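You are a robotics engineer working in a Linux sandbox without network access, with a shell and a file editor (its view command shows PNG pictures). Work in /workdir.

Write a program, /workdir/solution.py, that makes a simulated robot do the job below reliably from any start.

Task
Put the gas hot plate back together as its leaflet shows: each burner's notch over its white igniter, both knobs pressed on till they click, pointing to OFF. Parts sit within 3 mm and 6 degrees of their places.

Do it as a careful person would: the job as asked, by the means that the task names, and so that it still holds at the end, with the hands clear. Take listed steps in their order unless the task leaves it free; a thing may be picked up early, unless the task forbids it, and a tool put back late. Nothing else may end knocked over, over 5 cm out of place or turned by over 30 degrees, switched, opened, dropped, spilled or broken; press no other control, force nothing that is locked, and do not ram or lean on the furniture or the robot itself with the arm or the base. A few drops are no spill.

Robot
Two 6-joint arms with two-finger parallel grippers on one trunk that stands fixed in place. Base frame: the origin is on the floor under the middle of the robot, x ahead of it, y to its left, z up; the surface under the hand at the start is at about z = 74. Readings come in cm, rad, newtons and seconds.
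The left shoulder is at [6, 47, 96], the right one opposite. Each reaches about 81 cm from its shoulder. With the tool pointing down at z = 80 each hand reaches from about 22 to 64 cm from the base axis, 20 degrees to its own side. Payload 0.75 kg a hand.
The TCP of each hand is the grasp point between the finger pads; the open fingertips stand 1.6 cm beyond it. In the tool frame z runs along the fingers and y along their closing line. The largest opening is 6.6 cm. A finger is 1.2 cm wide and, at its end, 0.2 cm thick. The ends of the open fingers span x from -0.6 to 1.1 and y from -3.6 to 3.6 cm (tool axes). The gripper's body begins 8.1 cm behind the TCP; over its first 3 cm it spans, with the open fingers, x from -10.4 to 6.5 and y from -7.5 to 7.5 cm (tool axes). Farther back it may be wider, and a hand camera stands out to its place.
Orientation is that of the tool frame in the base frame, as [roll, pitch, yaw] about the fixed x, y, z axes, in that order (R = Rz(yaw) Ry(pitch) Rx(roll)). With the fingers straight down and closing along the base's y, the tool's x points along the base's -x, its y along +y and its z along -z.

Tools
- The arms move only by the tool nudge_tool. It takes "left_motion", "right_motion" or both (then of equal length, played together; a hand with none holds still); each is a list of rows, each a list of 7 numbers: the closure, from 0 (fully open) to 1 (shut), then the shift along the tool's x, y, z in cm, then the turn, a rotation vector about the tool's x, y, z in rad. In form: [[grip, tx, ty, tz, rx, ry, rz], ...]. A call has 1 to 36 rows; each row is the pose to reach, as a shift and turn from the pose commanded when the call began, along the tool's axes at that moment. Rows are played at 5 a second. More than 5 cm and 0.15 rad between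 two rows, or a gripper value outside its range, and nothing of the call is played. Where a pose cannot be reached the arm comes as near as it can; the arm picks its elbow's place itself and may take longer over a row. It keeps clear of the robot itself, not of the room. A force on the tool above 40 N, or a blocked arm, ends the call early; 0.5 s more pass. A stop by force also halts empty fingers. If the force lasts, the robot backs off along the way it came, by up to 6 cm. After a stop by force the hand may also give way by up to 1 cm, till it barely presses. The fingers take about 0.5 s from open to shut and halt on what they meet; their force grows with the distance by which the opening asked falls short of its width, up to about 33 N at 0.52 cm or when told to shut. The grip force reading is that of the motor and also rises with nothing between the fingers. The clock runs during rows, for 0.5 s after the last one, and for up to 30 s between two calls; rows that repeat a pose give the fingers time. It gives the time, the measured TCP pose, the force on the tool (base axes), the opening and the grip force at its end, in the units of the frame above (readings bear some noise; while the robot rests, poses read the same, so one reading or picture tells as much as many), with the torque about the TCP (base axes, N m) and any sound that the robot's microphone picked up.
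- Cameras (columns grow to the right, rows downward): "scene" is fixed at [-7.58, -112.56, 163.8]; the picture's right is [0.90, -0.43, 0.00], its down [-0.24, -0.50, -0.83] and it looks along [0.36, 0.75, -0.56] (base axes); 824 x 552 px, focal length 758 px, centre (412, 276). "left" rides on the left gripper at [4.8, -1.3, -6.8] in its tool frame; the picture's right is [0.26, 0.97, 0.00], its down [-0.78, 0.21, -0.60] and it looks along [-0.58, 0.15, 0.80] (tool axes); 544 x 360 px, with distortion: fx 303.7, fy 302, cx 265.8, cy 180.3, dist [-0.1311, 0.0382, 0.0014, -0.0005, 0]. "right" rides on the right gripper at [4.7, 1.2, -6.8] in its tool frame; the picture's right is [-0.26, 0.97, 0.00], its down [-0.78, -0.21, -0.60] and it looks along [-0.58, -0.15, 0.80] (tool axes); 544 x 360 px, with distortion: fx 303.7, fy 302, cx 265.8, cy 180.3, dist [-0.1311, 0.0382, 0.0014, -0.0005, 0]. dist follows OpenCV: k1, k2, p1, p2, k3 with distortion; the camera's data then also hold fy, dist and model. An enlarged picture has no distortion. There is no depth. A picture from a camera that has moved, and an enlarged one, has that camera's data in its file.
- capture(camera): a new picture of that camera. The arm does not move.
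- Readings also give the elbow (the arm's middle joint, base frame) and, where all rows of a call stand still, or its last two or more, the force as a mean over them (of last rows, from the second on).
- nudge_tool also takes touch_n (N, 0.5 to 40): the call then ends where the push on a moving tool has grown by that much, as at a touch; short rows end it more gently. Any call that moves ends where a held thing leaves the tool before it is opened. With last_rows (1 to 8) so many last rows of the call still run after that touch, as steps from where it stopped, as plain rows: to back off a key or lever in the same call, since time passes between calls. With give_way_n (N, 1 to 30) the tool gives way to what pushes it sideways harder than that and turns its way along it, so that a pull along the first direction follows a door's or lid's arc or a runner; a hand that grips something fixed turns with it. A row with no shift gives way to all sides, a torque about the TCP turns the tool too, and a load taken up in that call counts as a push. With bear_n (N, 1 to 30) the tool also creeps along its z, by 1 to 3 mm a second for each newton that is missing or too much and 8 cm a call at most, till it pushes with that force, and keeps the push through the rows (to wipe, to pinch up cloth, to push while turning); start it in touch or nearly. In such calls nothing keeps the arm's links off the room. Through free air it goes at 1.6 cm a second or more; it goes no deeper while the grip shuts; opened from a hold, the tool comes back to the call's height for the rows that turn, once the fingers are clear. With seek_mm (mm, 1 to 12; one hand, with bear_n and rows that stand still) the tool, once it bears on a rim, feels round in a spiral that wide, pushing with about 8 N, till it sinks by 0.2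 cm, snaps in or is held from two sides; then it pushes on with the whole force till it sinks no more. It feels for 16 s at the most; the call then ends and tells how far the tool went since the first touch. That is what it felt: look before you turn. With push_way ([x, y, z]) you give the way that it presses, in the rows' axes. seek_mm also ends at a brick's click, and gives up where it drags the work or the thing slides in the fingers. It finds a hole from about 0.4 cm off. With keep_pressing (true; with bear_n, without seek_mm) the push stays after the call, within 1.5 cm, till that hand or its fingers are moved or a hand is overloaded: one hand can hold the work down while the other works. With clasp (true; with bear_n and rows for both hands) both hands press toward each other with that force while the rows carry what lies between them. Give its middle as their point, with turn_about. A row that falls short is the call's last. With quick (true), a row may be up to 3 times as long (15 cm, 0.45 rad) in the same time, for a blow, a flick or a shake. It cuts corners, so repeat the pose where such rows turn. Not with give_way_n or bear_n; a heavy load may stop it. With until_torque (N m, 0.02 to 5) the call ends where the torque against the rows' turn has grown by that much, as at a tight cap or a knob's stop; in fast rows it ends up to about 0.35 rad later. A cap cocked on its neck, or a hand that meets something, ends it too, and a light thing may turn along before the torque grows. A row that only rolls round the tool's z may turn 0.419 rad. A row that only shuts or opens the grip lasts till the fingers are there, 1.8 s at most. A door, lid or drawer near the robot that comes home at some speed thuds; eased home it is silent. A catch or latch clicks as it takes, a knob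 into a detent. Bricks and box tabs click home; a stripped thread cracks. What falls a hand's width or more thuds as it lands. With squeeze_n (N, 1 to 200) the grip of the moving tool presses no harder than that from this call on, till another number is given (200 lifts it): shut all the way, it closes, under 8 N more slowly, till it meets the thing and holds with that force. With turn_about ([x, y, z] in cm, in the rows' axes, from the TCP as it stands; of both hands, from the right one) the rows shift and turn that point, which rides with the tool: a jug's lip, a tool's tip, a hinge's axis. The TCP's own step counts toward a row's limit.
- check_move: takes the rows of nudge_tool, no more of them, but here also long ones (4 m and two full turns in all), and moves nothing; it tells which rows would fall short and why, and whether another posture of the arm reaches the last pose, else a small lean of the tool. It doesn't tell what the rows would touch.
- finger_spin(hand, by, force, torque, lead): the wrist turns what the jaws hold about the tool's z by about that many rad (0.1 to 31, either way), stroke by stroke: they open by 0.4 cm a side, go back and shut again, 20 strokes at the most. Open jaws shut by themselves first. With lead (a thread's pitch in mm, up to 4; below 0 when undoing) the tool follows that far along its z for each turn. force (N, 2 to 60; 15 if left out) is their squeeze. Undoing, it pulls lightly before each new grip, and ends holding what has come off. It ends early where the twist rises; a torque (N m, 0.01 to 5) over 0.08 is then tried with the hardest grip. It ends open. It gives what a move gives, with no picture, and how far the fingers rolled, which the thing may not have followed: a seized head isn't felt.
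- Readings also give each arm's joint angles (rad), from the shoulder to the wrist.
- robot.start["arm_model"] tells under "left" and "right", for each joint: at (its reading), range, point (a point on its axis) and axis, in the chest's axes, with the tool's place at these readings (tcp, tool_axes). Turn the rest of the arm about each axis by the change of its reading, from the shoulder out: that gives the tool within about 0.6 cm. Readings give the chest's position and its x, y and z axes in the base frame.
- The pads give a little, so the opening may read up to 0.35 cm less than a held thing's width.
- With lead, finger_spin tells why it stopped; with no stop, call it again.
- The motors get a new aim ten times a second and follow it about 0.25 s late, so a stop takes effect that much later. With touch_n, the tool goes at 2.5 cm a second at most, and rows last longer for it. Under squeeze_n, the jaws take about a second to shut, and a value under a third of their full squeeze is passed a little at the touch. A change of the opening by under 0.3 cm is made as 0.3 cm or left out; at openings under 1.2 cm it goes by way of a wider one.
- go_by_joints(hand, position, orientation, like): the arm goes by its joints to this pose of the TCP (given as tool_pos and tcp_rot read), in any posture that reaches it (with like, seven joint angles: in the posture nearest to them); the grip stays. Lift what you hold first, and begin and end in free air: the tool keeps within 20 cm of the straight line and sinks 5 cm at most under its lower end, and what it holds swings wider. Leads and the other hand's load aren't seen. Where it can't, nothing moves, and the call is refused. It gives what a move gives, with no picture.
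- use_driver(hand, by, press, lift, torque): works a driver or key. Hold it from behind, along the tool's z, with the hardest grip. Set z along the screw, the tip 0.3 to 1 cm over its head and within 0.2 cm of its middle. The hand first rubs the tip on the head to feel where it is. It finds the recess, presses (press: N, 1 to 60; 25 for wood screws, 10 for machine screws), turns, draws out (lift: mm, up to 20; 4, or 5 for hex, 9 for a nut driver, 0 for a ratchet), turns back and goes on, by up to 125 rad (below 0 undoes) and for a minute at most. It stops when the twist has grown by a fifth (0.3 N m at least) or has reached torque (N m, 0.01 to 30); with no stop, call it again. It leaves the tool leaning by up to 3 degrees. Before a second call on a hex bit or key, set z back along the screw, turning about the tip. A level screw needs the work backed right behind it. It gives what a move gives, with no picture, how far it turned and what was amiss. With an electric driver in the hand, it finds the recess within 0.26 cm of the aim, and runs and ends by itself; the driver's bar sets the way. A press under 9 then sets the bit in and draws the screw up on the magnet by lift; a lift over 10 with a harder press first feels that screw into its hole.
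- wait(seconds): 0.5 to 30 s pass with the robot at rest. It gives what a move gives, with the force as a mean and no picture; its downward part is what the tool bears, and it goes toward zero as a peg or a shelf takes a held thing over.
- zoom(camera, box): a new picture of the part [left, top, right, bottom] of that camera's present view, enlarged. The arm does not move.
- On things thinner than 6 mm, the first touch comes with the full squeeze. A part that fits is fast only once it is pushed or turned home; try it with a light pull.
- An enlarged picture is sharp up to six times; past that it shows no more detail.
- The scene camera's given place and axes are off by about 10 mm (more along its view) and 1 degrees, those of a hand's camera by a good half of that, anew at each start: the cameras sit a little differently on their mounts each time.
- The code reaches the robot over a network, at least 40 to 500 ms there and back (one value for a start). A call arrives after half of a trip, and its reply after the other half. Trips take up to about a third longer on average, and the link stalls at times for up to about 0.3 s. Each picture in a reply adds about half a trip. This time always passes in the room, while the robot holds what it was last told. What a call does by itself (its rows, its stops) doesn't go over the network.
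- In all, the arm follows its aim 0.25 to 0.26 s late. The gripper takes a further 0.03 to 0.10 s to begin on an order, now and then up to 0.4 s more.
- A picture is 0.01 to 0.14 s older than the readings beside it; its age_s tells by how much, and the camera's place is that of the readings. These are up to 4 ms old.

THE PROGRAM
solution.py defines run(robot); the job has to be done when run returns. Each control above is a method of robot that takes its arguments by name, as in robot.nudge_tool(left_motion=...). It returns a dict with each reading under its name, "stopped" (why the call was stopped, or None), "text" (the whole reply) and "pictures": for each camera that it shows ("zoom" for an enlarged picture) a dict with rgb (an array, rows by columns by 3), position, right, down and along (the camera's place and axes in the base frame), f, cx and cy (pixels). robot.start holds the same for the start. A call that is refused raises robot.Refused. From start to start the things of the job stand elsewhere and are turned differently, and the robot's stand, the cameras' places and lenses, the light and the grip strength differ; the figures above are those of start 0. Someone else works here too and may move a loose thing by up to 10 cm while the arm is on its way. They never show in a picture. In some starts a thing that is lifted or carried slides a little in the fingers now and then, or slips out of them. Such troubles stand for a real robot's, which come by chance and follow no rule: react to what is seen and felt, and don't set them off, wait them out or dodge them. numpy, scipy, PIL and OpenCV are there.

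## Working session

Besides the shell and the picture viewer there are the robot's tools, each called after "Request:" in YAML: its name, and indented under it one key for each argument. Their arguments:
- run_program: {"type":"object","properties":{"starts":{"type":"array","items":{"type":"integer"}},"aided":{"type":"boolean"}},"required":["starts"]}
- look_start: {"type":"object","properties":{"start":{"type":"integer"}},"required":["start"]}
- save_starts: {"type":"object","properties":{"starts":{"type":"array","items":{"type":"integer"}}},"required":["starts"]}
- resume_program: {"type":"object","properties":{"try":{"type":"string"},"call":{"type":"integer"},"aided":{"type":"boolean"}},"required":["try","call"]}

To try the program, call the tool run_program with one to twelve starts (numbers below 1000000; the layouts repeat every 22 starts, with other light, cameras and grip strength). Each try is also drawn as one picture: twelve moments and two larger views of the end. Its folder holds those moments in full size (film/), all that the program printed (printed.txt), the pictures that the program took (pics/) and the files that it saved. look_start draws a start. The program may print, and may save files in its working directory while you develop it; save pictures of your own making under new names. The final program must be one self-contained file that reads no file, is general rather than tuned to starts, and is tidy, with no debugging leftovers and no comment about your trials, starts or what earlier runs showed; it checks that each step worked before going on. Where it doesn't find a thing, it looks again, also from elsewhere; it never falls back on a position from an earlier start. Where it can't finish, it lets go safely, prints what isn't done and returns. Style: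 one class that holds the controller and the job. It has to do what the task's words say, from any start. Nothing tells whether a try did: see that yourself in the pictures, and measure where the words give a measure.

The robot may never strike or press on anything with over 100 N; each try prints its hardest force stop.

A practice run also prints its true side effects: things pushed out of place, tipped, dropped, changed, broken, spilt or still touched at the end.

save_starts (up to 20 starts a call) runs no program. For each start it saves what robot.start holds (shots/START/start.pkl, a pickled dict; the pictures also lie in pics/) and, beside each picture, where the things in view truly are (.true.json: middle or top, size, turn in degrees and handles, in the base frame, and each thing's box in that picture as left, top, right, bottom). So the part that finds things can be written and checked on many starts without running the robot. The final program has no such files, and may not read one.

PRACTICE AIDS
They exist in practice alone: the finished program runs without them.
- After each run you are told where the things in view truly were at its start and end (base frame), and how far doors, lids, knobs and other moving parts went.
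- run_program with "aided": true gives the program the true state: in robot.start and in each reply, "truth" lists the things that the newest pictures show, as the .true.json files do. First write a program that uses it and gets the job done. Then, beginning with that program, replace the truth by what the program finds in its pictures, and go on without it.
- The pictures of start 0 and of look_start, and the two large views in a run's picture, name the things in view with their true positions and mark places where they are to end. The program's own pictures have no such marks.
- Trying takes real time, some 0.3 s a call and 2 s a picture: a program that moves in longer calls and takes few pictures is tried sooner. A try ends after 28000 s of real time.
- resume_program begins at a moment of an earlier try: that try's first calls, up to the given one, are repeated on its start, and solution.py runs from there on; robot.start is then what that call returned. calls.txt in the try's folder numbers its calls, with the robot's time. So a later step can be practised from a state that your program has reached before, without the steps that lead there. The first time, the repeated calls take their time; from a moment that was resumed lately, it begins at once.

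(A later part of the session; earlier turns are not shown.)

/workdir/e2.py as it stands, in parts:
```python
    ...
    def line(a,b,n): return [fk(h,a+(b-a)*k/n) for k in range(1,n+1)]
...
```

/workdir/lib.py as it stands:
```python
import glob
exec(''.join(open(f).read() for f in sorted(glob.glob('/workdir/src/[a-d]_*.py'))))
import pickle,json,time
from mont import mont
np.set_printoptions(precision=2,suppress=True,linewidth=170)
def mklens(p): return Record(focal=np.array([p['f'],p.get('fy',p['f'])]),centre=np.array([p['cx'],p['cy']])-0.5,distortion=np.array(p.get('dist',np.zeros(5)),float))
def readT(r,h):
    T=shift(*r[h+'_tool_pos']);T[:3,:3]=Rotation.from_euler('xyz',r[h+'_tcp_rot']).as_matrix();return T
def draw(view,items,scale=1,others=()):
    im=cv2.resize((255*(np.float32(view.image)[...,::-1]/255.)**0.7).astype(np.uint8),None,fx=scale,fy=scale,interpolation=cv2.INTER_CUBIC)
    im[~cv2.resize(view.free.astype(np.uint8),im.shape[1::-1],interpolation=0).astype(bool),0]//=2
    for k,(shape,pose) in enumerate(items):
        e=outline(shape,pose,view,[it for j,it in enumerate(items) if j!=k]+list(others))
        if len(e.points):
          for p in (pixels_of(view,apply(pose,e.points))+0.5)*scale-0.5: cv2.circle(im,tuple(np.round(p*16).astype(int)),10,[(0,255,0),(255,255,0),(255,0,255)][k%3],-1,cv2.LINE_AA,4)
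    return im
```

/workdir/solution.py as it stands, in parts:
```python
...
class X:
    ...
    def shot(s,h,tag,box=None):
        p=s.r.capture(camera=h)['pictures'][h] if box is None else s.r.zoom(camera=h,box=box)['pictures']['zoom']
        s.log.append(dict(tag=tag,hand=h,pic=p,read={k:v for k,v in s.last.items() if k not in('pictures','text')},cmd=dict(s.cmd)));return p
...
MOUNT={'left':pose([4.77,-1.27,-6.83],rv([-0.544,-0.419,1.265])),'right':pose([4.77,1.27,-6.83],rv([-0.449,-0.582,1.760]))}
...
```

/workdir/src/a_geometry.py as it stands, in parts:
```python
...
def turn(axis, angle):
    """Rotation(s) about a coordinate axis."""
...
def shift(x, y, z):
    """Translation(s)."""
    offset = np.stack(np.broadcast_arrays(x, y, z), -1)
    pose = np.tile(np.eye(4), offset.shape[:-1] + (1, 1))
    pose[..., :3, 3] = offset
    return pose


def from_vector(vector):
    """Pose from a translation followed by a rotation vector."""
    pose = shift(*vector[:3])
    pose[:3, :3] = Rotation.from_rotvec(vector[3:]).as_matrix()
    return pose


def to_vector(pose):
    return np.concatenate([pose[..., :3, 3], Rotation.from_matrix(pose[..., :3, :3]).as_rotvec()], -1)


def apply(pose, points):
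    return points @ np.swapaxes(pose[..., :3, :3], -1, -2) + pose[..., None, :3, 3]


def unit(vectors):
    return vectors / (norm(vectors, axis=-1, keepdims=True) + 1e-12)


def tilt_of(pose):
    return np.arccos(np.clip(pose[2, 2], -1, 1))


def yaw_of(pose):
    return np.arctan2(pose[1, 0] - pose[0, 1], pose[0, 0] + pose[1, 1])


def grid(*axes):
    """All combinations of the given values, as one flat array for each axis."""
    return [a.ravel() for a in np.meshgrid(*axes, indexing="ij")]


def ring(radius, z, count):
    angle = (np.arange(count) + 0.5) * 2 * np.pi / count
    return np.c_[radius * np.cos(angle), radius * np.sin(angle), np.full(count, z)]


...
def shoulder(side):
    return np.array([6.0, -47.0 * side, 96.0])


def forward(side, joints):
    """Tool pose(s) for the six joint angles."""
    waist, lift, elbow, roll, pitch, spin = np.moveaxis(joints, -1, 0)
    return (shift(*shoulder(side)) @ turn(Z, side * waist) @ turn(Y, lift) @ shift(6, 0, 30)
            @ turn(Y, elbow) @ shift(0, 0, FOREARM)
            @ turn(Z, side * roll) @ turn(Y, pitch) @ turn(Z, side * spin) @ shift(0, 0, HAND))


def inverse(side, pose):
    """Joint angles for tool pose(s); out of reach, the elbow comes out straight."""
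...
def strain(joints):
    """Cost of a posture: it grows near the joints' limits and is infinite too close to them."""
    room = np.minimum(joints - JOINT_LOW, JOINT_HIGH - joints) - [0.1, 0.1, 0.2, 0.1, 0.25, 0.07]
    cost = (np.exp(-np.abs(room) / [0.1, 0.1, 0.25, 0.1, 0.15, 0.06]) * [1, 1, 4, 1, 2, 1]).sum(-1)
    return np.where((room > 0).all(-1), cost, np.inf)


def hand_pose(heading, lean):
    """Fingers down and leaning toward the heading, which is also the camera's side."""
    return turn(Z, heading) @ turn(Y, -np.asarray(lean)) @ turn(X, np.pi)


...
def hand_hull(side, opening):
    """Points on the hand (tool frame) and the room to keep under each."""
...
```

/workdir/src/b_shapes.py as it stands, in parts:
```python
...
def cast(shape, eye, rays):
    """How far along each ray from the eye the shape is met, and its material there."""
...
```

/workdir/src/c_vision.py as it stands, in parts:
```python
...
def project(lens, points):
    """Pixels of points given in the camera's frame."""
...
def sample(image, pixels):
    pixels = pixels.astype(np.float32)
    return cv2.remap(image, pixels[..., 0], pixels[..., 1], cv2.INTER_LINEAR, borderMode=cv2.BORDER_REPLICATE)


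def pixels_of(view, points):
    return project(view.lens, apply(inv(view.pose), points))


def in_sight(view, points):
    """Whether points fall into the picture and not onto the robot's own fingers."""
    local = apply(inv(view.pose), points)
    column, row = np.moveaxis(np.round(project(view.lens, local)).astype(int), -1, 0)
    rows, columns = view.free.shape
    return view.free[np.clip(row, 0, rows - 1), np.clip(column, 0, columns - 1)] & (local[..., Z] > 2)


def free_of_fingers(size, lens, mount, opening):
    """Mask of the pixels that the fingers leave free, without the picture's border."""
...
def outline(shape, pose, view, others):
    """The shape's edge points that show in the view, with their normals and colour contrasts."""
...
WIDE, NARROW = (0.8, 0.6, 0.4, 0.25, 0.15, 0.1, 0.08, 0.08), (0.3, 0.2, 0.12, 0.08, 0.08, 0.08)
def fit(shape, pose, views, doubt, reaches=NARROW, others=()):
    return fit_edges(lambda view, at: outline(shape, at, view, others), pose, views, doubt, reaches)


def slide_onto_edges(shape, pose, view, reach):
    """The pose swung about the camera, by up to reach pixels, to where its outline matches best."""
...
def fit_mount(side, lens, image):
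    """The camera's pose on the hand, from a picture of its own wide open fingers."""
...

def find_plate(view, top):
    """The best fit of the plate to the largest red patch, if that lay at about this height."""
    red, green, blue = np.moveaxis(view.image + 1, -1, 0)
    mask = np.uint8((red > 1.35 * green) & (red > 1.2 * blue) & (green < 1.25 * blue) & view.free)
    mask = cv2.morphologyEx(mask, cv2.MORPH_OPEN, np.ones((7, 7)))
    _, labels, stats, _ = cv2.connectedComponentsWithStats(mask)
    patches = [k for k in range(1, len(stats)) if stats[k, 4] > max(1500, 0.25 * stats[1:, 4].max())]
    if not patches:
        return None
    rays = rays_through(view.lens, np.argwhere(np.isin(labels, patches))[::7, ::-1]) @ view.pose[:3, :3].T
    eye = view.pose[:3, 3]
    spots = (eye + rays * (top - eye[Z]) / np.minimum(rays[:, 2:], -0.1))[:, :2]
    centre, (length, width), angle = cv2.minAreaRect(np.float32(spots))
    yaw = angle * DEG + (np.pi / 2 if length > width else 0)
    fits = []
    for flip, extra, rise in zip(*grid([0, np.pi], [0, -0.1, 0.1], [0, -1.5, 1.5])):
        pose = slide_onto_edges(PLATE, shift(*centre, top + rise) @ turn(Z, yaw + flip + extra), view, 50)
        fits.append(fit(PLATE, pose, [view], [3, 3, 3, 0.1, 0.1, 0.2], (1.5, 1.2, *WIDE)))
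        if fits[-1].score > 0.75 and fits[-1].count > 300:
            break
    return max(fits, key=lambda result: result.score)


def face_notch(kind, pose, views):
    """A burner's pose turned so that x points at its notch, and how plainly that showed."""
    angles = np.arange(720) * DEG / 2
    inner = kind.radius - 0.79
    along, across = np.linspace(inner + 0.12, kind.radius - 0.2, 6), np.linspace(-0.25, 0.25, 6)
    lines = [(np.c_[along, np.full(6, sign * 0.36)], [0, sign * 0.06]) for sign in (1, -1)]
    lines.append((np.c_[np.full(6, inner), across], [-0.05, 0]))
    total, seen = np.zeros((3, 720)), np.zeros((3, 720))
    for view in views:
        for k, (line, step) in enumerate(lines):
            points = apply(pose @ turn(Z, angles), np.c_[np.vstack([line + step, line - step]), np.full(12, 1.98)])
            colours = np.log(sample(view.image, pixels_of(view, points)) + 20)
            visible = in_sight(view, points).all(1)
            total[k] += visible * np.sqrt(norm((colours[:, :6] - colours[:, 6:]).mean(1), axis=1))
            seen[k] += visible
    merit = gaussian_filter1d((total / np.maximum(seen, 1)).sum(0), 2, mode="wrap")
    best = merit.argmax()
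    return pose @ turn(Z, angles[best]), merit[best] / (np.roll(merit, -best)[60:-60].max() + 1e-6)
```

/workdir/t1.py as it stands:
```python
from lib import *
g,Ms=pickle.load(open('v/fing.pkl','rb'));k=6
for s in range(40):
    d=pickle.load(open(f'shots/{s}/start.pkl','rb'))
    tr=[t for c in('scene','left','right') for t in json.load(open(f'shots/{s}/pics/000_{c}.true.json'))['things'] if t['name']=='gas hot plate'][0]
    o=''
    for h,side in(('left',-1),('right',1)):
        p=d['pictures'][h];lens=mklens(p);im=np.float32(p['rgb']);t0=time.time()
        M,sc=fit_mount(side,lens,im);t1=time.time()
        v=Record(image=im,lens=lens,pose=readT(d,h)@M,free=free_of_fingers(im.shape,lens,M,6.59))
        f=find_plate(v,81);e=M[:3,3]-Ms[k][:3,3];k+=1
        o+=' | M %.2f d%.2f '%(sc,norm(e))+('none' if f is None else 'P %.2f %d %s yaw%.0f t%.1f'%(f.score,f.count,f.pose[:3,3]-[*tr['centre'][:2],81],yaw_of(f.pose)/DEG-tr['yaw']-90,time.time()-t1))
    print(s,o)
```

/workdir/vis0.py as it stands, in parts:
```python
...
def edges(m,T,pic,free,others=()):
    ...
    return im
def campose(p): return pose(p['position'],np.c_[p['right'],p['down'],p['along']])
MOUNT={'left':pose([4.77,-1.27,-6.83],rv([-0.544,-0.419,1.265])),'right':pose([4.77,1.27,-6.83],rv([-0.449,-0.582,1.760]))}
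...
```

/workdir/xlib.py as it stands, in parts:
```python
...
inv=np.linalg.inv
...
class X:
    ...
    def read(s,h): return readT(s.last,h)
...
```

```bash
cd /workdir/src && python - <<'E'
s=open('c_vision.py').read()
a=s.index('def find_plate');b=s.index('def face_notch')
s=s[:a]+s[b:]
open('c_vision.py','w').write(s)
E
cat > d_maps.py <<'E'
# ---------------------------------------------------------------- maps of the table from above

CELL = 0.25
MAP_X, MAP_Y = np.meshgrid(np.arange(10, 100, CELL), np.arange(-80, 80, CELL), indexing="ij")


def cells_of(points):
    return (np.clip((points[..., X] - MAP_X[0, 0]) / CELL + 0.5, 0, MAP_X.shape[0] - 1).astype(int),
            np.clip((points[..., Y] - MAP_Y[0, 0]) / CELL + 0.5, 0, MAP_Y.shape[1] - 1).astype(int))


def distance_from(pose):
    return np.hypot(MAP_X - pose[X, 3], MAP_Y - pose[Y, 3])


def widen(heights, radius):
    size = 2 * round(radius / CELL) + 1
    return cv2.dilate(heights, cv2.getStructuringElement(cv2.MORPH_ELLIPSE, (size, size)))


def from_above(view, height):
    """The picture laid on the map at that height, and where it shows anything."""
    points = np.dstack([MAP_X, MAP_Y, np.full(MAP_X.shape, height)])
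    return sample(view.image, pixels_of(view, points)), in_sight(view, points)


def heights_of(shape, pose, radius):
    """Map of the height of a shape's upper side; zero beside it."""
    near = distance_from(pose) < radius
    eye = pose[:3, 3] + [0, 0, 1000]
    rays = np.c_[MAP_X[near], MAP_Y[near], np.full(near.sum(), pose[Z, 3])] - eye
    depth, _ = cast(shape, apply(inv(pose), eye[None])[0], rays @ pose[:3, :3])
    heights = np.zeros(MAP_X.shape, np.float32)
    heights[near] = np.maximum(eye[Z] - 1000 * depth, 0)
    return heights


def best_matches(evidence, template, radius, yaws, count):
    """(merit, pose) of the places where the map agrees best with template(x, y), turned by any yaw."""
    steps = np.arange(-radius, radius + CELL / 2, CELL)
    x, y = np.meshgrid(steps, steps, indexing="ij")
    merit, best_yaw = np.full(MAP_X.shape, -np.inf, np.float32), np.zeros(MAP_X.shape)
    for yaw in yaws:
        kernel = np.float32(template(x * np.cos(yaw) + y * np.sin(yaw), y * np.cos(yaw) - x * np.sin(yaw)))
        match = cv2.filter2D(np.float32(evidence), -1, kernel / kernel[kernel > 0].sum(),
                             borderType=cv2.BORDER_CONSTANT)
        merit, best_yaw = np.maximum(merit, match), np.where(match > merit, yaw, best_yaw)
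    matches = []
    for _ in range(count):
        cell = np.unravel_index(merit.argmax(), merit.shape)
        matches.append((float(merit[cell]), shift(MAP_X[cell], MAP_Y[cell], 0) @ turn(Z, best_yaw[cell])))
        merit[distance_from(matches[-1][1]) < 3] = -np.inf
    return matches


def plate_template(x, y):
    beyond = np.maximum(np.abs(x) - 11, np.abs(y) - 19)
    boss = np.hypot(x - BURNER_X, np.abs(y) - SEAT_Y) < 2.9
    return np.where(boss, -3, np.where(beyond < 0, 1, np.where(beyond < 2, -1, 0)))


def find_plate(view, top):
    """The best fit of the plate in one view, given roughly the height of its top."""
    colours, seen = from_above(view, top)
    red, green, blue = np.moveaxis(colours + 1, -1, 0)
    evidence = seen * np.where((red > 1.3 * green) & (red > 1.15 * blue) & (green < 1.25 * blue), 1, -1)
    fits = []
    for _, spot in best_matches(evidence, plate_template, 24, DEG * np.arange(0, 360, 5), 3):
        for flip, rise in zip(*grid([0, np.pi], [0, -1.5, 1.5])):
            pose = slide_onto_edges(PLATE, shift(0, 0, top + rise) @ spot @ turn(Z, flip), view, 40)
            fits.append(fit(PLATE, pose, [view], [3, 3, 3, 0.1, 0.1, 0.2], (1.5, 1.2, *WIDE)))
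        if max(result.score for result in fits) > 0.75:
            break
    return max(fits, key=lambda result: result.score)


E
cd ..; python t1.py | cut -c1-150 | sed 's/M [0-9.]* d[0-9.]* //g'
```

```text
0  | P 0.88 426 [-0.14 -1.07  1.02] yaw-1 t1.0 | P 0.89 413 [-0.31  1.34  1.02] yaw2 t1.1
1  | P 0.85 415 [-0.26  0.37  0.61] yaw1 t1.1 | P 0.84 289 [-2.4   1.05 -0.15] yaw1 t1.0
2  | P 0.89 436 [-0.33  0.56  0.34] yaw2 t1.0 | P 0.85 407 [ 0.59 -1.31 -0.08] yaw-3 t1.0
3  | P 0.83 468 [1.18 1.79 1.14] yaw1 t1.7 | P 0.83 456 [-1.03 -2.41 -0.87] yaw-4 t1.0
4  | P 0.86 369 [-0.33  1.43 -0.68] yaw1 t1.0 | P 0.87 485 [-0.72 -0.51 -0.  ] yaw-2 t1.1
5  | P 0.88 415 [-0.65 -0.15 -0.06] yaw-3 t1.0 | P 0.89 511 [-0.6  -0.24 -0.04] yaw-0 t1.0
6  | P 0.80 362 [0.57 1.44 0.62] yaw3 t1.0 | P 0.87 433 [-0.62 -2.74 -0.8 ] yaw-1 t1.1
7  | P 0.82 409 [ 0.93  1.1  -0.25] yaw-357 t1.1 | P 0.82 369 [ 0.76 -0.71 -0.77] yaw-356 t1.0
8  | P 0.89 357 [-0.92 -0.08  0.19] yaw2 t1.0 | P 0.90 486 [-0.08 -0.66 -0.07] yaw-1 t1.0
9  | P 0.92 207 [-0.89 -0.54  0.14] yaw-4 t1.0 | P 0.82 460 [-0.03 -0.13  0.18] yaw-1 t1.1
10  | P 0.90 454 [-0.15  1.2  -0.28] yaw-2 t1.0 | P 0.45 33 [-3.   14.09 -0.07] yaw8 t1.5
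11  | P 0.89 360 [-0.11 -1.44  1.33] yaw-2 t1.0 | P 0.77 145 [ 0.08 -0.33  0.1 ] yaw-0 t1.4
12  | P 0.90 384 [-1.64  1.29 -1.26] yaw0 t1.0 | P 0.88 414 [-0.29  0.16  0.67] yaw-5 t1.0
13  | P 0.93 270 [-1.61 -0.02 -0.96] yaw-1 t0.9 | P 0.80 370 [-0.22 -1.65 -0.88] yaw-2 t1.0
14  | P 0.95 241 [-1.26 -1.33  0.24] yaw-3 t0.9 | P 0.87 415 [ 0.99 -2.04  0.61] yaw-6 t1.0
15  | P 0.89 361 [-0.74 -2.14  0.99] yaw-2 t0.9 | P 0.91 404 [-1.33 -0.05 -0.37] yaw-2 t0.9
16  | P 0.79 306 [-0.93  0.13 -0.09] yaw-0 t0.9 | P 0.88 426 [ 1.33 -4.6  -1.48] yaw-3 t0.9
17  | P 0.87 402 [-1.7  -2.42  0.78] yaw-2 t0.9 | P 0.65 243 [-0.8   1.08  0.64] yaw1 t1.6
18  | P 0.90 446 [-0.31 -0.1   0.33] yaw1 t1.0 | P 0.84 416 [ 0.08 -1.06  0.09] yaw-1 t1.0
19  | P 0.87 480 [-1.22  1.2  -0.92] yaw1 t1.0 | P 0.90 367 [-1.43  1.51  0.44] yaw3 t1.0
20  | P 0.80 389 [-0.27 -0.1   0.87] yaw1 t1.0 | P 0.93 262 [-1.35  1.32  0.99] yaw0 t0.9
21  | P 0.79 347 [0.12 0.9  0.18] yaw1 t0.9 | P 0.77 255 [-0.22 -0.56  0.33] yaw-4 t0.9
22  | P 0.85 391 [-0.21 -0.78  0.72] yaw-1 t1.0 | P 0.82 297 [-0.52  0.92  0.67] yaw2 t0.9
23  | P 0.90 368 [-0.19  0.69  0.38] yaw1 t1.0 | P 0.83 411 [-2.44  0.71 -1.26] yaw1 t1.0
24  | P 0.86 322 [0.38 0.78 0.09] yaw3 t1.0 | P 0.88 346 [ 0.18 -0.98 -0.02] yaw-3 t1.0
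25  | P 0.90 460 [0.36 0.97 0.68] yaw0 t1.0 | P 0.82 409 [-0.79 -1.59 -0.53] yaw-4 t1.0
26  | P 0.87 404 [-0.53  1.19 -0.76] yaw1 t1.0 | P 0.86 585 [-1.21 -0.3  -0.01] yaw-1 t1.4
27  | P 0.88 471 [-0.56 -0.25  0.02] yaw-3 t1.0 | P 0.83 410 [-0.49 -0.43 -0.15] yaw-0 t1.0
28  | P 0.90 445 [0.32 1.36 0.57] yaw3 t1.0 | P 0.89 452 [-0.7  -2.65 -0.94] yaw-1 t1.1
29  | P 0.82 343 [ 1.04  1.23 -0.25] yaw-357 t1.0 | P 0.84 402 [ 1.   -1.07 -0.66] yaw-357 t1.0
30  | P 0.87 337 [-0.85  0.14  0.02] yaw2 t1.0 | P 0.89 447 [-0.14 -0.68 -0.18] yaw-1 t1.1
31  | P 0.96 246 [-0.09 -0.12  0.05] yaw-3 t1.0 | P 0.89 594 [0.13 0.13 0.65] yaw-1 t1.0
32  | P 0.85 428 [-0.23  0.25  0.17] yaw-3 t1.0 | P 0.85 362 [-0.63  0.26  0.65] yaw-4 t0.9
33  | P 0.86 353 [-0.33 -1.28  0.28] yaw-3 t1.0 | P 0.87 333 [ 0.28 -0.27  0.34] yaw-0 t1.0
34  | P 0.93 471 [-1.91  1.02 -1.19] yaw-0 t1.0 | P 0.80 452 [-0.22 -0.5   0.41] yaw-6 t1.0
35  | P 0.82 316 [-1.55  0.1  -0.79] yaw-2 t0.9 | P 0.87 413 [-0.39 -0.99 -0.39] yaw-1 t1.0
36  | P 0.83 384 [-0.97 -2.06  0.8 ] yaw-4 t0.9 | P 0.80 323 [ 1.   -1.84  0.56] yaw-5 t0.9
37  | P 0.90 424 [-1.01 -2.27  0.72] yaw-3 t1.0 | P 0.91 436 [-1.11 -0.35 -0.37] yaw-2 t1.0
38  | P 0.85 376 [-1.09 -0.07 -0.06] yaw-0 t1.0 | P 0.83 509 [ 1.02 -4.17 -1.43] yaw-3 t1.0
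39  | P 0.84 464 [-2.12 -3.52  0.58] yaw-2 t1.0 | P 0.86 265 [-0.76  1.07  0.86] yaw1 t1.0
```

```bash
cd /workdir/src && sed -i 's/return max(fits, key=lambda result: result.score)/return max(fits, key=lambda result: result.score * result.count)/; s/if max(result.score for result in fits) > 0.75:/if any(result.score > 0.7 and result.count > 200 for result in fits):/' d_maps.py && cat > e_job.py <<'E'
# ---------------------------------------------------------------- the job

TABLE_Z, BOARD_THICKNESS = 74.0, 1.2
RUN_UP = DEG * np.array([1.0, 4.0, 2.2, 1.6, 1.8, 1.6])


class Trouble(Exception):
    """A step did not go as planned."""


class HotPlateJob:
    """Drives both arms through the steps of the leaflet."""

    def __init__(self, robot):
        self.robot, self.state = robot, robot.start
        self.plate, self.parts = None, []
        self.arms = []
        for name, side in (("left", LEFT), ("right", RIGHT)):
            arm = Record(name=name, side=side, offsets=np.zeros(6), base=np.zeros(3), mount=MOUNT[side],
                         opening=FULL_OPENING, part=None, grasp=None, lag=np.zeros(6), sense=np.ones(6),
                         in_step=False, parked=False)
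            self.read(arm)
            arm.aim = inverse(side, arm.reading)
            arm.given_mount = inv(arm.reading) @ self.camera_pose(robot.start["pictures"][name])
            self.arms.append(arm)

    # ------------------------------------------------------------ readings

    def read(self, arm):
        arm.reading = shift(*self.state[f"{arm.name}_tool_pos"])
        arm.reading[:3, :3] = Rotation.from_euler("xyz", self.state[f"{arm.name}_tcp_rot"]).as_matrix()
        arm.width = self.state[f"{arm.name}_grip_width"]

    @staticmethod
    def camera_pose(picture):
        pose = shift(*picture["position"])
        pose[:3, :3] = Rotation.from_matrix(np.c_[picture["right"], picture["down"], picture["along"]]).as_matrix()
        return pose

    @staticmethod
    def tool_at(arm, joints):
        return shift(*arm.base) @ forward(arm.side, joints + arm.offsets)

    def tool(self, arm):
        """Where the tool truly is."""
        return self.tool_at(arm, inverse(arm.side, arm.reading))

    @staticmethod
    def solve(arm, tool):
        """The joint readings at which the tool is truly at this pose."""
        return inverse(arm.side, shift(*-arm.base) @ tool) - arm.offsets

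    def look(self, arm, around=None, radius=0.0):
        """A picture from the hand camera, enlarged around a point if one is given."""
        if around is None:
            picture = self.robot.capture(camera=arm.name)["pictures"][arm.name]
        else:
            local = apply(inv(self.tool(arm) @ arm.mount), around[None])[0]
            size = np.array(arm.size[::-1])
            half = size / 2 * np.clip(2 * radius * arm.lens.focal[1] / max(local[Z], 1) / size[1], 0.36, 0.98)
            middle = np.clip(project(arm.lens, local), half, size - half)
            box = np.r_[middle - half, middle + half]
            picture = self.robot.zoom(camera=arm.name, box=box.round().astype(int).tolist())["pictures"]["zoom"]
        lens = Record(focal=np.array([picture["f"], picture.get("fy", picture["f"])]),
                      centre=np.array([picture["cx"], picture["cy"]]) - 0.5,
                      distortion=np.array(picture.get("dist", np.zeros(5)), float))
        image = np.float32(picture["rgb"])
        if around is None:
            arm.lens, arm.size = lens, image.shape[:2]
        arm.reading = self.camera_pose(picture) @ inv(arm.given_mount)
        return Record(image=image, lens=lens, pose=self.tool(arm) @ arm.mount, arm=arm,
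                      joints=inverse(arm.side, arm.reading),
                      free=free_of_fingers(image.shape, lens, arm.mount, arm.width))

    # ------------------------------------------------------------ motion

    def play(self, arm, waypoints, **options):
        """Runs the arm through these joint angles, in rows short enough for the robot."""
        path = [arm.aim]
        for joints in waypoints:
            poses = forward(arm.side, np.linspace(path[-1], joints, 9))
            moves = 8 * to_vector(inv(poses[:-1]) @ poses[1:])
            rows = 1 + int(max(norm(moves[:, :3], axis=1).max() / 3.5, norm(moves[:, 3:], axis=1).max() / 0.12))
            path += list(np.linspace(path[-1], joints, rows + 1)[1:])
        closure = 1 - arm.opening / FULL_OPENING
        arm.parked = False
        for first in range(0, len(path) - 1, 24):
            stretch = np.array(path[first:first + 25])
            poses = forward(arm.side, stretch)
            rows = [[closure, *row] for row in to_vector(inv(poses[0]) @ poses[1:]).tolist()]
            self.state = self.robot.nudge_tool(**{f"{arm.name}_motion": rows}, **options)
            self.read(arm)
            arm.aim = stretch[-1]
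            miss = to_vector(inv(poses[-1]) @ arm.reading)
            if self.state["stopped"] or options or norm(miss[:3]) > 3 or norm(miss[3:]) > 0.1:
                arm.aim, arm.in_step = inverse(arm.side, arm.reading), False
                if not options:
                    raise Trouble(f"the {arm.name} arm stopped: {self.state['stopped'] or 'it fell short'}")

    def get_in_step(self, arm):
        """Rows count from the robot's commanded pose; one absolute move makes that known again."""
        if not arm.in_step:
            pose = forward(arm.side, arm.aim)
            self.state = self.robot.go_by_joints(
                hand=arm.name, position=pose[:3, 3].tolist(), like=np.insert(arm.aim, 2, 0).tolist(),
                orientation=Rotation.from_matrix(pose[:3, :3]).as_euler("xyz").tolist())
            self.read(arm)
            arm.in_step = True

    def set_opening(self, arm, opening):
        arm.opening = min(opening, FULL_OPENING)
        self.play(arm, [arm.aim] * 3)

    def travel(self, arm, joints):
        """Goes to a posture through free air, lifting the shoulder wherever things are near."""
        for other in self.arms:
            if other is not arm and not other.parked:
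                self.park(other)
        self.fly(arm, joints)

    def fly(self, arm, joints):
        hull = hand_hull(arm.side, arm.width)[0]
        if arm.part:
            hull = np.vstack([hull, apply(inv(arm.grasp), arm.part.kind.shape.edges[::5, :3])])
        heights = self.flying_heights()
        path = np.linspace(arm.aim, joints, 2 + int(np.abs(joints - arm.aim) @ [25, 25, 15, 8, 8, 6]))
        lifted = path.copy()
        for _ in range(3):
            points = apply(self.tool_at(arm, lifted), hull)
            lever = norm(points[..., :2] - shoulder(arm.side)[:2], axis=-1)
            lifted[:, 1] -= maximum_filter1d(np.maximum((heights[cells_of(points)] - points[..., Z]) / lever, 0).max(1), 3)
        self.play(arm, [*lifted, lifted[-1], joints, joints])
        self.get_in_step(arm)

    def park(self, arm):
        self.fly(arm, inverse(arm.side, shift(27, -55 * arm.side, 104) @ hand_pose(np.pi, 0)))
        arm.parked = True

    def line_up(self, arm, goal):
        """Comes down on a tool pose with a run-up, so that each joint's friction always acts the same way."""
        joints = self.solve(arm, goal)
        arm.sense = np.where(self.solve(arm, shift(0, 0, -1) @ goal) < joints - 1e-4, -1, 1)
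        arm.sense[[1, 2, 4]] = 1, 1, -1
        aim = joints + arm.sense * DEAD_BAND + arm.lag
        start = aim - arm.sense * RUN_UP
        self.play(arm, [start, *np.linspace(start, aim, 9)])
        return joints - inverse(arm.side, arm.reading)

    def glide(self, arm, goal, heights, sense=1):
        """Moves the tool along the vertical over a pose."""
        joints = self.solve(arm, shift(0, 0, heights) @ goal)
        self.play(arm, joints + sense * arm.sense * DEAD_BAND + arm.lag)

    def lower(self, arm, goal, beyond=0.5):
        """Lowers the tool onto a pose, aiming at most so far beyond it; gives the height that is left."""
        aim = (self.tool_at(arm, arm.aim - arm.sense * DEAD_BAND - arm.lag) - goal)[Z, 3]
        left = (self.tool(arm) - goal)[Z, 3]
        limit, step = aim - left - beyond, left - 0.12
        for _ in range(4):
            end = max(aim - step, limit)
            self.glide(arm, goal, np.linspace(aim, end, 2 + int((aim - end) / 0.25))[1:])
            aim, left = end, (self.tool(arm) - goal)[Z, 3]
            if left < 0.07 or aim <= limit:
                break
            step = max(left, 0.15)
        return left

    def rise(self, arm, height):
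        self.glide(arm, self.tool(arm), np.linspace(0, height, 2 + int(height / 0.5)), -1)

    def settle_over(self, arm, target, probes, tolerance):
        """Lines the tool up until the probes (tool frame) lie over their places.

        target() looks and gives the tool pose that is wanted; the last one is returned.
        """
        goal, arm.lag = target(), np.zeros(6)
        for attempt in range(10):
            error = self.line_up(arm, goal)
            goal = target()
            miss = norm((apply(self.tool(arm), probes) - apply(goal, probes))[:, :2], axis=1).max()
            print(f"      settle {attempt} miss {miss:.2f} err", np.round(error / DEG, 2)) #DBG
            if miss < tolerance * (1 + 0.15 * attempt) and abs((self.tool(arm) - goal)[Z, 3]) < 0.45:
                return goal
            arm.lag = arm.lag + error * (0.5 if attempt else 1)
        raise Trouble(f"the {arm.name} hand could not be lined up")

    # ------------------------------------------------------------ room

    def terrain(self, without=None):
        """Map of the height of everything on the table and of the robot's own platform."""
        heights = np.maximum(heights_of(PLATE, self.plate, 23), self.plate[Z, 3] - PLATE_HEIGHT)
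        heights[MAP_X < 20] = shoulder(LEFT)[Z] - 10
        for part in self.parts:
            if part is not without and all(part is not arm.part for arm in self.arms):
                heights = np.maximum(heights, heights_of(part.kind.shape, part.pose, part.kind.radius + 2))
        return np.float32(heights)

    def flying_heights(self):
        if self.plate is None:
            return np.full(MAP_X.shape, TABLE_Z + 16)
        return np.maximum(widen(self.terrain(), 2.5) + 1.5, self.plate[Z, 3] + 0.5)

    def room(self, without=None, seat=None):
        """The terrain widened a little and a lot; what a seat holds is left out."""
        heights = self.terrain(without)
        if seat is not None:
            heights[distance_from(seat) < 3.3] = self.plate[Z, 3]
        return widen(heights, 0.5), widen(heights, 1.25)

    def tool_costs(self, arm, tools, opening, room):
        """Cost of tool poses by posture and by the room for the hand; infinite where they won't do."""
        costs = strain(self.solve(arm, tools))
        good = np.isfinite(costs)
        costs[good] += 0.5 * strain(self.solve(arm, shift(0, 0, 3) @ tools[good]))
        hull, margins = hand_hull(arm.side, opening)
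        extra = []
        for some in np.array_split(tools[good], good.sum() // 3000 + 1):
            points = apply(some, hull)
            cells, level = cells_of(points), points[..., Z] - margins
            tight, wide = ((level - heights[cells]).min(-1) for heights in room)
            extra.append(np.where(tight < 0, np.inf, np.clip(-2 * wide, 0, 2)))
        costs[good] += np.concatenate(extra)
        return costs

    def viewpoints(self, arm, point, distance):
        """Tool poses that aim the camera at a point from so far, with their costs."""
        tools = hand_pose(*grid(DEG * np.arange(0, 360, 15), DEG * np.arange(-10, 41, 10)))
        tools[:, :3, 3] = point - apply(tools @ arm.mount, np.array([[0, -0.15 * distance, distance]]))[:, 0]
        heights = self.flying_heights()
        return tools, self.tool_costs(arm, tools, FULL_OPENING, (heights, heights))

    # ------------------------------------------------------------ calibration

    def find_hot_plate(self):
        """Looks over the table with either hand until the plate shows."""
        top = TABLE_Z + BOARD_THICKNESS + PLATE_HEIGHT
        for x, y, heading in ((34, 14, 165), (38, 30, 180), (30, 4, 200), (40, 18, 130), (26, 20, 180)):
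            for arm in self.arms:
                tool = shift(x, -arm.side * y, 106) @ hand_pose(-arm.side * heading * DEG, 0)
                self.travel(arm, inverse(arm.side, tool))
                found = find_plate(self.look_past_fingers(arm), top)
                if found.score > 0.65 and found.count > 200:
                    self.plate = shift(*found.pose[:3, 3]) @ turn(Z, yaw_of(found.pose))
                    return
        raise Trouble("the hot plate was not found")

    def look_past_fingers(self, arm):
        """A picture, with the camera's place on the hand taken from the fingers in it."""
        view = self.look(arm)
        mount, _ = fit_mount(arm.side, view.lens, view.image)
        view.pose = self.tool(arm) @ mount
        view.free = free_of_fingers(view.image.shape, view.lens, mount, arm.width)
        return view

    def calibrate(self):
        """Looks at the plate from many postures to learn each arm's joint offsets and camera mount."""
        sightings = []
        for arm in sorted(self.arms, key=lambda arm: arm.parked):
            seats = apply(self.plate, np.array([[x, y, 0] for x in (KNOB_X, BURNER_X) for y in (SEAT_Y, -SEAT_Y)]))
            seats = seats[np.argsort(norm(seats - shoulder(arm.side), axis=1))]
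            postures = []
            for point, distance in ((seats[0], 30), (seats[1], 24), (seats[2], 27), (seats[:2].mean(0), 21)):
                tools, costs = self.viewpoints(arm, point, distance)
                postures += list(self.solve(arm, tools[(costs < 4) & (tools[:, Z, 3] > self.plate[Z, 3] + 9)]))
            chosen = [min(postures, key=lambda joints: abs(joints[5]))]
            while len(chosen) < 9:
                spread = norm((np.array(postures)[:, None] - chosen) * [4, 4, 2, 1.5, 1.5, 0.5], axis=2).min(1)
                chosen.append(postures[spread.argmax()])
            views = []
            for joints in sorted(chosen, key=lambda joints: joints[5]):
                self.travel(arm, joints)
                views.append(self.look(arm))
            arm.mount, score = fit_mount(arm.side, arm.lens, np.mean([view.image for view in views], 0))
            print("mount", arm.name, to_vector(inv(MOUNT[arm.side]) @ arm.mount).round(3), round(score, 2)) #DBG
            for view in views:
                view.pose = self.tool_at(arm, view.joints) @ arm.mount
                view.free = free_of_fingers(view.image.shape, view.lens, arm.mount, FULL_OPENING)
                found = fit(PLATE, slide_onto_edges(PLATE, self.plate, view, 60), [view],
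                            [3, 3, 3, 0.1, 0.1, 0.1], (1.5, 1.2, *WIDE))
                if found.score < 0.6:
                    found = find_plate(view, self.plate[Z, 3])
                print("   plate view", round(found.score, 2), found.count, to_vector(inv(self.plate) @ found.pose).round(2)) #DBG
                if found.score > 0.6 and found.count > 120:
                    sightings.append((view, inv(view.pose) @ found.pose, found.certainty))
            if sum(view.arm is arm for view, _, _ in sightings) < 4:
                raise Trouble(f"the {arm.name} camera saw too little of the hot plate")
        self.adjust(sightings)

    def adjust(self, sightings):
        """The plate's pose and the arms' errors that explain the sightings best."""
        plate, mounts = self.plate, [arm.mount for arm in self.arms]
        doubt = np.r_[5, 5, 5, 1, np.tile([0.03] * 6 + [0.25] * 3 + [0.03] * 3 + [0.004] * 3, 2)]
        noise = np.diag(np.square([0.04] * 3 + [0.002] * 3))
        weights = [inv(np.linalg.cholesky(inv(certainty + np.eye(6)) + noise)) for _, _, certainty in sightings]

        def misfit(scaled):
            values = scaled * doubt
            self.plate = plate @ shift(*values[:3]) @ turn(Z, values[3])
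            for arm, mount, own in zip(self.arms, mounts, values[4:].reshape(2, -1)):
                arm.offsets, arm.base, arm.mount = own[:6], own[6:9], from_vector(own[9:]) @ mount
            errors = [weight @ to_vector(inv(self.tool_at(view.arm, view.joints) @ view.arm.mount @ seen) @ self.plate)
                      for (view, seen, _), weight in zip(sightings, weights)]
            return np.concatenate([*errors, scaled])

        result = least_squares(misfit, np.zeros(len(doubt)), max_nfev=8)
        result = least_squares(misfit, result.x, loss="cauchy", f_scale=2.5, max_nfev=12)
        misfit(result.x)
        print("calibrated", self.plate[:3, 3].round(2), round(yaw_of(self.plate) / DEG, 2), "rms", result.fun[:-len(doubt)].reshape(-1, 6).std(0).round(2)) #DBG
        for arm in self.arms: print("  ", (arm.offsets / DEG).round(2), arm.base.round(2)) #DBG

    # ------------------------------------------------------------ measuring

    def scenery(self, without=None):
        """Shapes that can hide or lie behind another."""
        things = [(part.kind.shape, part.pose) for part in self.parts if part is not without]
        return things if without is None else things + [(PLATE, self.plate)]

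    def refit(self, part, views, doubt, reaches=NARROW):
        """Fits a part anew from where it is thought to be; gives the share of its outline that was found."""
        near = [thing for thing in self.scenery(part) if norm((thing[1] - part.pose)[:3, 3]) < 32]
        found = fit(part.kind.shape, part.pose, views, doubt, reaches, near)
        part.pose = found.pose
        if part.kind.material == BRASS:
            turned, plainness = face_notch(part.kind, part.pose, views)
            print(f"      notch {yaw_of(inv(part.pose) @ turned) / DEG:.1f} plain {plainness:.2f}") #DBG
            if plainness > 1.2:
                part.pose = turned
        self.show(views[-1], part, f"{part.kind.name} {found.score:.2f} {found.count}") #DBG
        return found.score if found.count > 20 else 0.0

    def plate_in(self, view):
        """The plate as this view shows it, which takes out what is left of the arm's errors nearby."""
        found = fit(PLATE, self.plate, [view], [0.12] * 3 + [0.003] * 3, NARROW, self.scenery())
        print(f"      plate {found.score:.2f} {found.count}", to_vector(inv(self.plate) @ found.pose).round(3)) #DBG
        return found.pose if found.score > 0.5 and found.count > 40 else self.plate

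    def measure_held(self, arm, view):
        """Learns how the part lies in the fingers."""
        part = arm.part
        part.pose = self.tool(arm) @ inv(arm.grasp)
        score = self.refit(part, [view], [0.3] * 3 + [0.06] * 3, WIDE)
        grasp = inv(part.pose) @ self.tool(arm)
        print(f"      held {score:.2f} width {arm.width}", to_vector(arm.grasp @ inv(grasp)).round(3)) #DBG
        arm.grasp = grasp
        return score

    def study(self, part):
        """Looks closely at a loose part from two sides."""
        centre = apply(part.pose, np.array([[0, 0, part.kind.height / 2]]))[0]
        arm = min(self.arms, key=lambda arm: norm(centre - shoulder(arm.side)))
        tools, costs = self.viewpoints(arm, centre, 17 + part.kind.radius)
        sights = unit(apply(tools, arm.mount[None, :3, 3])[:, 0] - centre)
        first = (costs + 8 * (1 - sights[:, Z])).argmin()
        second = (costs + 6 * np.abs(norm(sights - sights[first], axis=1) - 0.6)).argmin()
        views = []
        for tool in tools[[first, second]]:
            self.travel(arm, self.solve(arm, tool))
            views.append(self.look(arm, centre, part.kind.radius + 2))
        return self.refit(part, views, [1, 1, 1, 0.3, 0.3, 0.3], WIDE)

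    # ------------------------------------------------------------ handling

    def pick(self, arm, part, grasp):
        """Takes a part with the tool at this pose in its frame, and lifts it."""
        kind = part.kind
        hover = kind.height + 1.0

        def target():
            view = self.look(arm, part.pose[:3, 3] + [0, 0, kind.height / 2], kind.radius + 1.5)
            if self.refit(part, [view], [0.3, 0.3, 0.15, 0.02, 0.02, 0.03]) < 0.4:
                raise Trouble(f"the {kind.name} is no longer where it lay")
            return shift(0, 0, hover) @ part.pose @ grasp

        self.travel(arm, self.solve(arm, shift(0, 0, hover + 1.5) @ part.pose @ grasp))
        goal = shift(0, 0, -hover) @ self.settle_over(arm, target, np.array([[PAD_X, 0, 1]]), 0.12)
        self.set_opening(arm, kind.grasps.opening)
        left = self.lower(arm, goal)
        print("   at grasp", to_vector(inv(goal) @ self.tool(arm)).round(3), round(left, 2)) #DBG
        arm.grasp = inv(part.pose) @ self.tool(arm)
        self.set_opening(arm, 0)
        arm.part = part
        print("   width", arm.width) #DBG
        self.rise(arm, hover)
        self.measure_held(arm, self.look(arm))

    def hold_over(self, arm, seat):
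        """Lines the held part up just over a seat (plate frame); gives the tool pose that seats it."""
        kind = arm.part.kind
        hover = kind.entry + 0.7

        def target():
            view = self.look(arm)
            self.measure_held(arm, view)
            return shift(0, 0, hover) @ self.plate_in(view) @ seat @ arm.grasp

        probes = ring(kind.radius if kind.turns <= 4 else 0, 0, 4)
        self.travel(arm, self.solve(arm, shift(0, 0, hover + 1.5) @ self.plate @ seat @ arm.grasp))
        return shift(0, 0, -hover) @ self.settle_over(arm, target, apply(inv(arm.grasp), probes), 0.07)

    def release(self, arm):
        part = arm.part
        part.pose = self.tool(arm) @ inv(arm.grasp)
        self.set_opening(arm, part.kind.grasps.opening)
        arm.part = None
        self.rise(arm, part.kind.height + 1.5)
        self.set_opening(arm, FULL_OPENING)

    def seat_error(self, arm, part, seat):
        view = self.look(arm)
        score = self.refit(part, [view], [0.3] * 3 + [0.06] * 3, WIDE)
        return to_vector(inv(self.plate_in(view) @ seat) @ part.pose), score

    def direct_plan(self, part, seat):
        kind, plans = part.kind, []
        seats = seat @ turn(Z, np.arange(kind.turns) * 2 * np.pi / kind.turns)
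        here, there = self.room(part), self.room(part, self.plate @ seat)
        for arm in self.arms:
            grasps = kind.grasps
            costs = grasps.costs + self.tool_costs(arm, part.pose @ grasps.hands, grasps.opening, here)
            costs = costs + self.tool_costs(arm, (self.plate @ seats)[:, None] @ grasps.hands, grasps.opening, there)
            k, g = np.unravel_index(costs.argmin(), costs.shape)
            plans.append((costs[k, g], arm, grasps.hands[g], seats[k]))
        return min(plans, key=lambda plan: plan[0])

    def show(self, view, part, text): #DBG
        self.shown = getattr(self, "shown", 0) + 1 #DBG
        im = (255 * (view.image[..., ::-1] / 255.) ** 0.7).astype(np.uint8).copy() #DBG
        for shape, pose, others, col in ((part.kind.shape, part.pose, self.scenery(part), (0, 255, 0)), (PLATE, self.plate, self.scenery(), (255, 255, 0))): #DBG
            e = outline(shape, pose, view, others) #DBG
            for p in pixels_of(view, apply(pose, e.points)): cv2.circle(im, tuple(np.round(p * 16).astype(int)), 8, col, -1, cv2.LINE_AA, 4) #DBG
        a, b = pixels_of(view, apply(part.pose, np.array([[0, 0, part.kind.height], [1, 0, part.kind.height]]))) #DBG
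        cv2.line(im, tuple(a.astype(int)), tuple(b.astype(int)), (255, 0, 255)) #DBG
        cv2.putText(im, f"{self.shown} {text}", (4, 16), 0, 0.55, (0, 255, 255), 2) #DBG
        cv2.imwrite(f"fit{self.shown:03d}.jpg", im) #DBG
        print(f"      [fit{self.shown}] {text}", part.pose[:3, 3].round(2), f"tilt {tilt_of(part.pose) / DEG:.1f} yaw {yaw_of(part.pose) / DEG:.1f}") #DBG
E
cd ..; cat > x_common.py <<'E'


def setup(robot):
    np.set_printoptions(precision=3, suppress=True, linewidth=170)
    job = HotPlateJob(robot)
    for arm in job.arms:
        job.park(arm)
    job.find_hot_plate()
    job.calibrate()
    names = {"burner knob": (KNOB, 90), "drip pan": (PAN, 0), "large burner": (LARGE_BURNER, -90), "small burner": (SMALL_BURNER, -90),
             "large burner cap": (LARGE_CAP, 0), "small burner cap": (SMALL_CAP, 0), "burner grate": (GRATE, 0)}
    for t in robot.start["truth"]:
        if t["name"] in names:
            kind, d = names[t["name"]]
            tilt = t["tilt"] * DEG * (1 if kind is GRATE else -1)
            job.parts.append(Record(kind=kind, pose=shift(*t["centre"]) @ turn(Y, tilt) @ turn(Z, (t["yaw"] + d) * DEG) @ shift(0, 0, -kind.height / 2)))
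    return job
E
cat > x1.py <<'E'


def run(robot):
    job = setup(robot)
    for kind, y in STEPS:
        part = min([p for p in job.parts if p.kind is kind and not hasattr(p, "done")], key=lambda p: -y * p.pose[Y, 3])
        part.done = True
        seat = shift(0, y, 0) @ kind.seat
        print("==", kind.name, y)
        job.study(part)
        cost, arm, grasp, seat = job.direct_plan(part, seat)
        print("plan", cost, arm.name, "lean", np.arcsin(grasp[2, 0]) / DEG)
        if not np.isfinite(cost): continue
        try:
            job.pick(arm, part, grasp)
            goal = job.hold_over(arm, seat)
            left = job.lower(arm, goal, 0.8)
            print("   lowered", left, to_vector(inv(seat) @ inv(job.plate) @ job.tool(arm) @ inv(arm.grasp)), job.state[arm.name + "_ft_force"], job.state["text"][-200:] if "lick" in job.state["text"] else "")
            if kind is KNOB:
                for f in (8, 15, 25):
                    job.play(arm, [arm.aim] * 10, bear_n=f, push_way=(-job.tool(arm)[Z, :3]).tolist())
                    print("   bear", f, (job.tool(arm) - goal)[:3, 3], job.state["stopped"], [l for l in job.state["text"].split("\n") if not l.startswith(("left_", "right_", "chest", "time", "truth"))][:4])
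                    if "lick" in job.state["text"]: break
            job.release(arm)
            print("   RESULT", *job.seat_error(arm, part, seat))
        except Trouble as t:
            print("TROUBLE", t)
            job.set_opening(arm, FULL_OPENING); arm.part = None; job.rise(arm, 4)
    for arm in job.arms: job.park(arm)
E
cat src/*.py x_common.py x1.py > solution.py; python -c "import solution"
```

```text
(no output)
```

Request:
run_program:
  starts: [5]
  aided: true

```text
start 5: the program crashed; ended at 524 s after 184 calls; force stops 0; side effects: none; picture: runs/012_start5/film.png
truly, at the start (base frame, cm): gas hot plate middle [52.6, 1.1, 79.1], turned -89.0 degrees; drip pan middle [32.3, 36.9, 75.9], turned 123.0 degrees; large burner middle [34.5, 18.9, 76.2], turned -14.0 degrees; large burner cap middle [34.2, 10.9, 75.8], turned -89.0 degrees; burner grate middle [55.3, 34.8, 77.3], turned -116.0 degrees; drip pan middle [32.8, -33.9, 75.9], turned -121.0 degrees; small burner middle [31.5, -18.1, 76.2], turned 59.0 degrees; small burner cap middle [31.3, -10.3, 75.8], turned -16.0 degrees; burner grate middle [55.9, -39.2, 76.7], turned 15.0 degrees; burner knob middle [33.2, 3.8, 76.5], turned 7.0 degrees; burner knob middle [34.3, -3.5, 76.5], turned -19.0 degrees; hot plate board middle [46.3, 1.1, 74.6], turned -89.0 degrees
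truly, at the end (base frame, cm): gas hot plate middle [54.6, -6.8, 79.1], turned -84.0 degrees; drip pan middle [54.4, 10.1, 81.9], turned -91.0 degrees; large burner middle [34.5, 18.9, 76.2], turned -14.0 degrees; large burner cap middle [34.2, 10.8, 75.8], turned -89.0 degrees; burner grate middle [55.3, 34.7, 77.3], turned -116.0 degrees; drip pan middle [32.8, -34.0, 75.9], turned -121.0 degrees; small burner middle [31.5, -18.2, 76.2], turned 59.0 degrees; small burner cap middle [31.3, -10.4, 75.8], turned -16.0 degrees; burner grate middle [55.9, -39.2, 76.7], turned 15.0 degrees; burner knob middle [33.1, 3.9, 76.5], turned 7.0 degrees; burner knob middle [34.2, -3.6, 76.5], turned -21.0 degrees; hot plate board middle [46.3, 1.0, 74.6], turned -89.0 degrees; soap dispenser leaflet middle [76.9, -2.0, 87.3], turned -90.0 degrees; hot plate leaflet middle [76.9, 40.5, 87.3], turned -90.0 degrees
    settle 6 miss 0.22 err [-0.09  0.24 -0.25  0.28  0.35 -0.09]
      [fit25] drip pan 0.64 23 [54.73 10.56 83.6 ] tilt 0.8 yaw -99.5
      held 0.64 width 0.23 [-0.024  0.057 -0.004 -0.007 -0.004  0.   ]
      plate 0.00 0 [ 0. -0.  0. -0.  0. -0.]
      settle 7 miss 0.18 err [ 0.19 -0.32  0.37 -0.29 -0.42  0.43]
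      [fit26] drip pan 0.63 39 [54.44 10.47 83.78] tilt 0.5 yaw -99.1
      held 0.63 width 0.2 [-0.027 -0.123  0.012  0.002 -0.007  0.   ]
      plate 0.00 0 [ 0.     0.002 -0.    -0.    -0.    -0.   ]
      settle 8 miss 0.24 err [-0.13  0.22 -0.32 -0.08  0.36 -0.12]
      [fit27] drip pan 0.64 23 [54.76 10.49 83.86] tilt 0.5 yaw -99.3
      held 0.64 width 0.2 [ 0.066  0.074  0.059  0.001 -0.008 -0.   ]
      plate 0.00 0 [ 0. -0.  0.  0.  0. -0.]
      settle 9 miss 0.25 err [-0.02  0.05  0.    0.24  0.14 -0.  ]
TROUBLE the left hand could not be lined up
Traceback (most recent call last):
  File "solution.py", line 1084, in run
    goal = job.hold_over(arm, seat)
  File "solution.py", line 1014, in hold_over
    return shift(0, 0, -hover) @ self.settle_over(arm, target, apply(inv(arm.grasp), probes), 0.07)
                                 ~~~~~~~~~~~~~~~~^^^^^^^^^^^^^^^^^^^^^^^^^^^^^^^^^^^^^^^^^^^^^^^^^^
  File "solution.py", line 801, in settle_over
    raise Trouble(f"the {arm.name} hand could not be lined up")
<run_path>.Trouble: the left hand could not be lined up

During handling of the above exception, another exception occurred:

Traceback (most recent call last):
  File "solution.py", line 1096, in run
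    job.set_opening(arm, FULL_OPENING); arm.part = None; job.rise(arm, 4)
                                                         ~~~~~~~~^^^^^^^^
  File "solution.py", line 785, in rise
    self.glide(arm, self.tool(arm), np.linspace(0, height, 2 + int(height / 0.5)), -1)
    ~~~~~~~~~~^^^^^^^^^^^^^^^^^^^^^^^^^^^^^^^^^^^^^^^^^^^^^^^^^^^^^^^^^^^^^^^^^^^^^^^^
  File "solution.py", line 768, in glide
    self.play(arm, joints + sense * arm.sense * DEAD_BAND + arm.lag)
    ~~~~~~~~~^^^^^^^^^^^^^^^^^^^^^^^^^^^^^^^^^^^^^^^^^^^^^^^^^^^^^^^
  File "solution.py", line 714, in play
    raise Trouble(f"the {arm.name} arm stopped: {self.state['stopped'] or 'it fell short'}")
<run_path>.Trouble: the left arm stopped: it fell short
```

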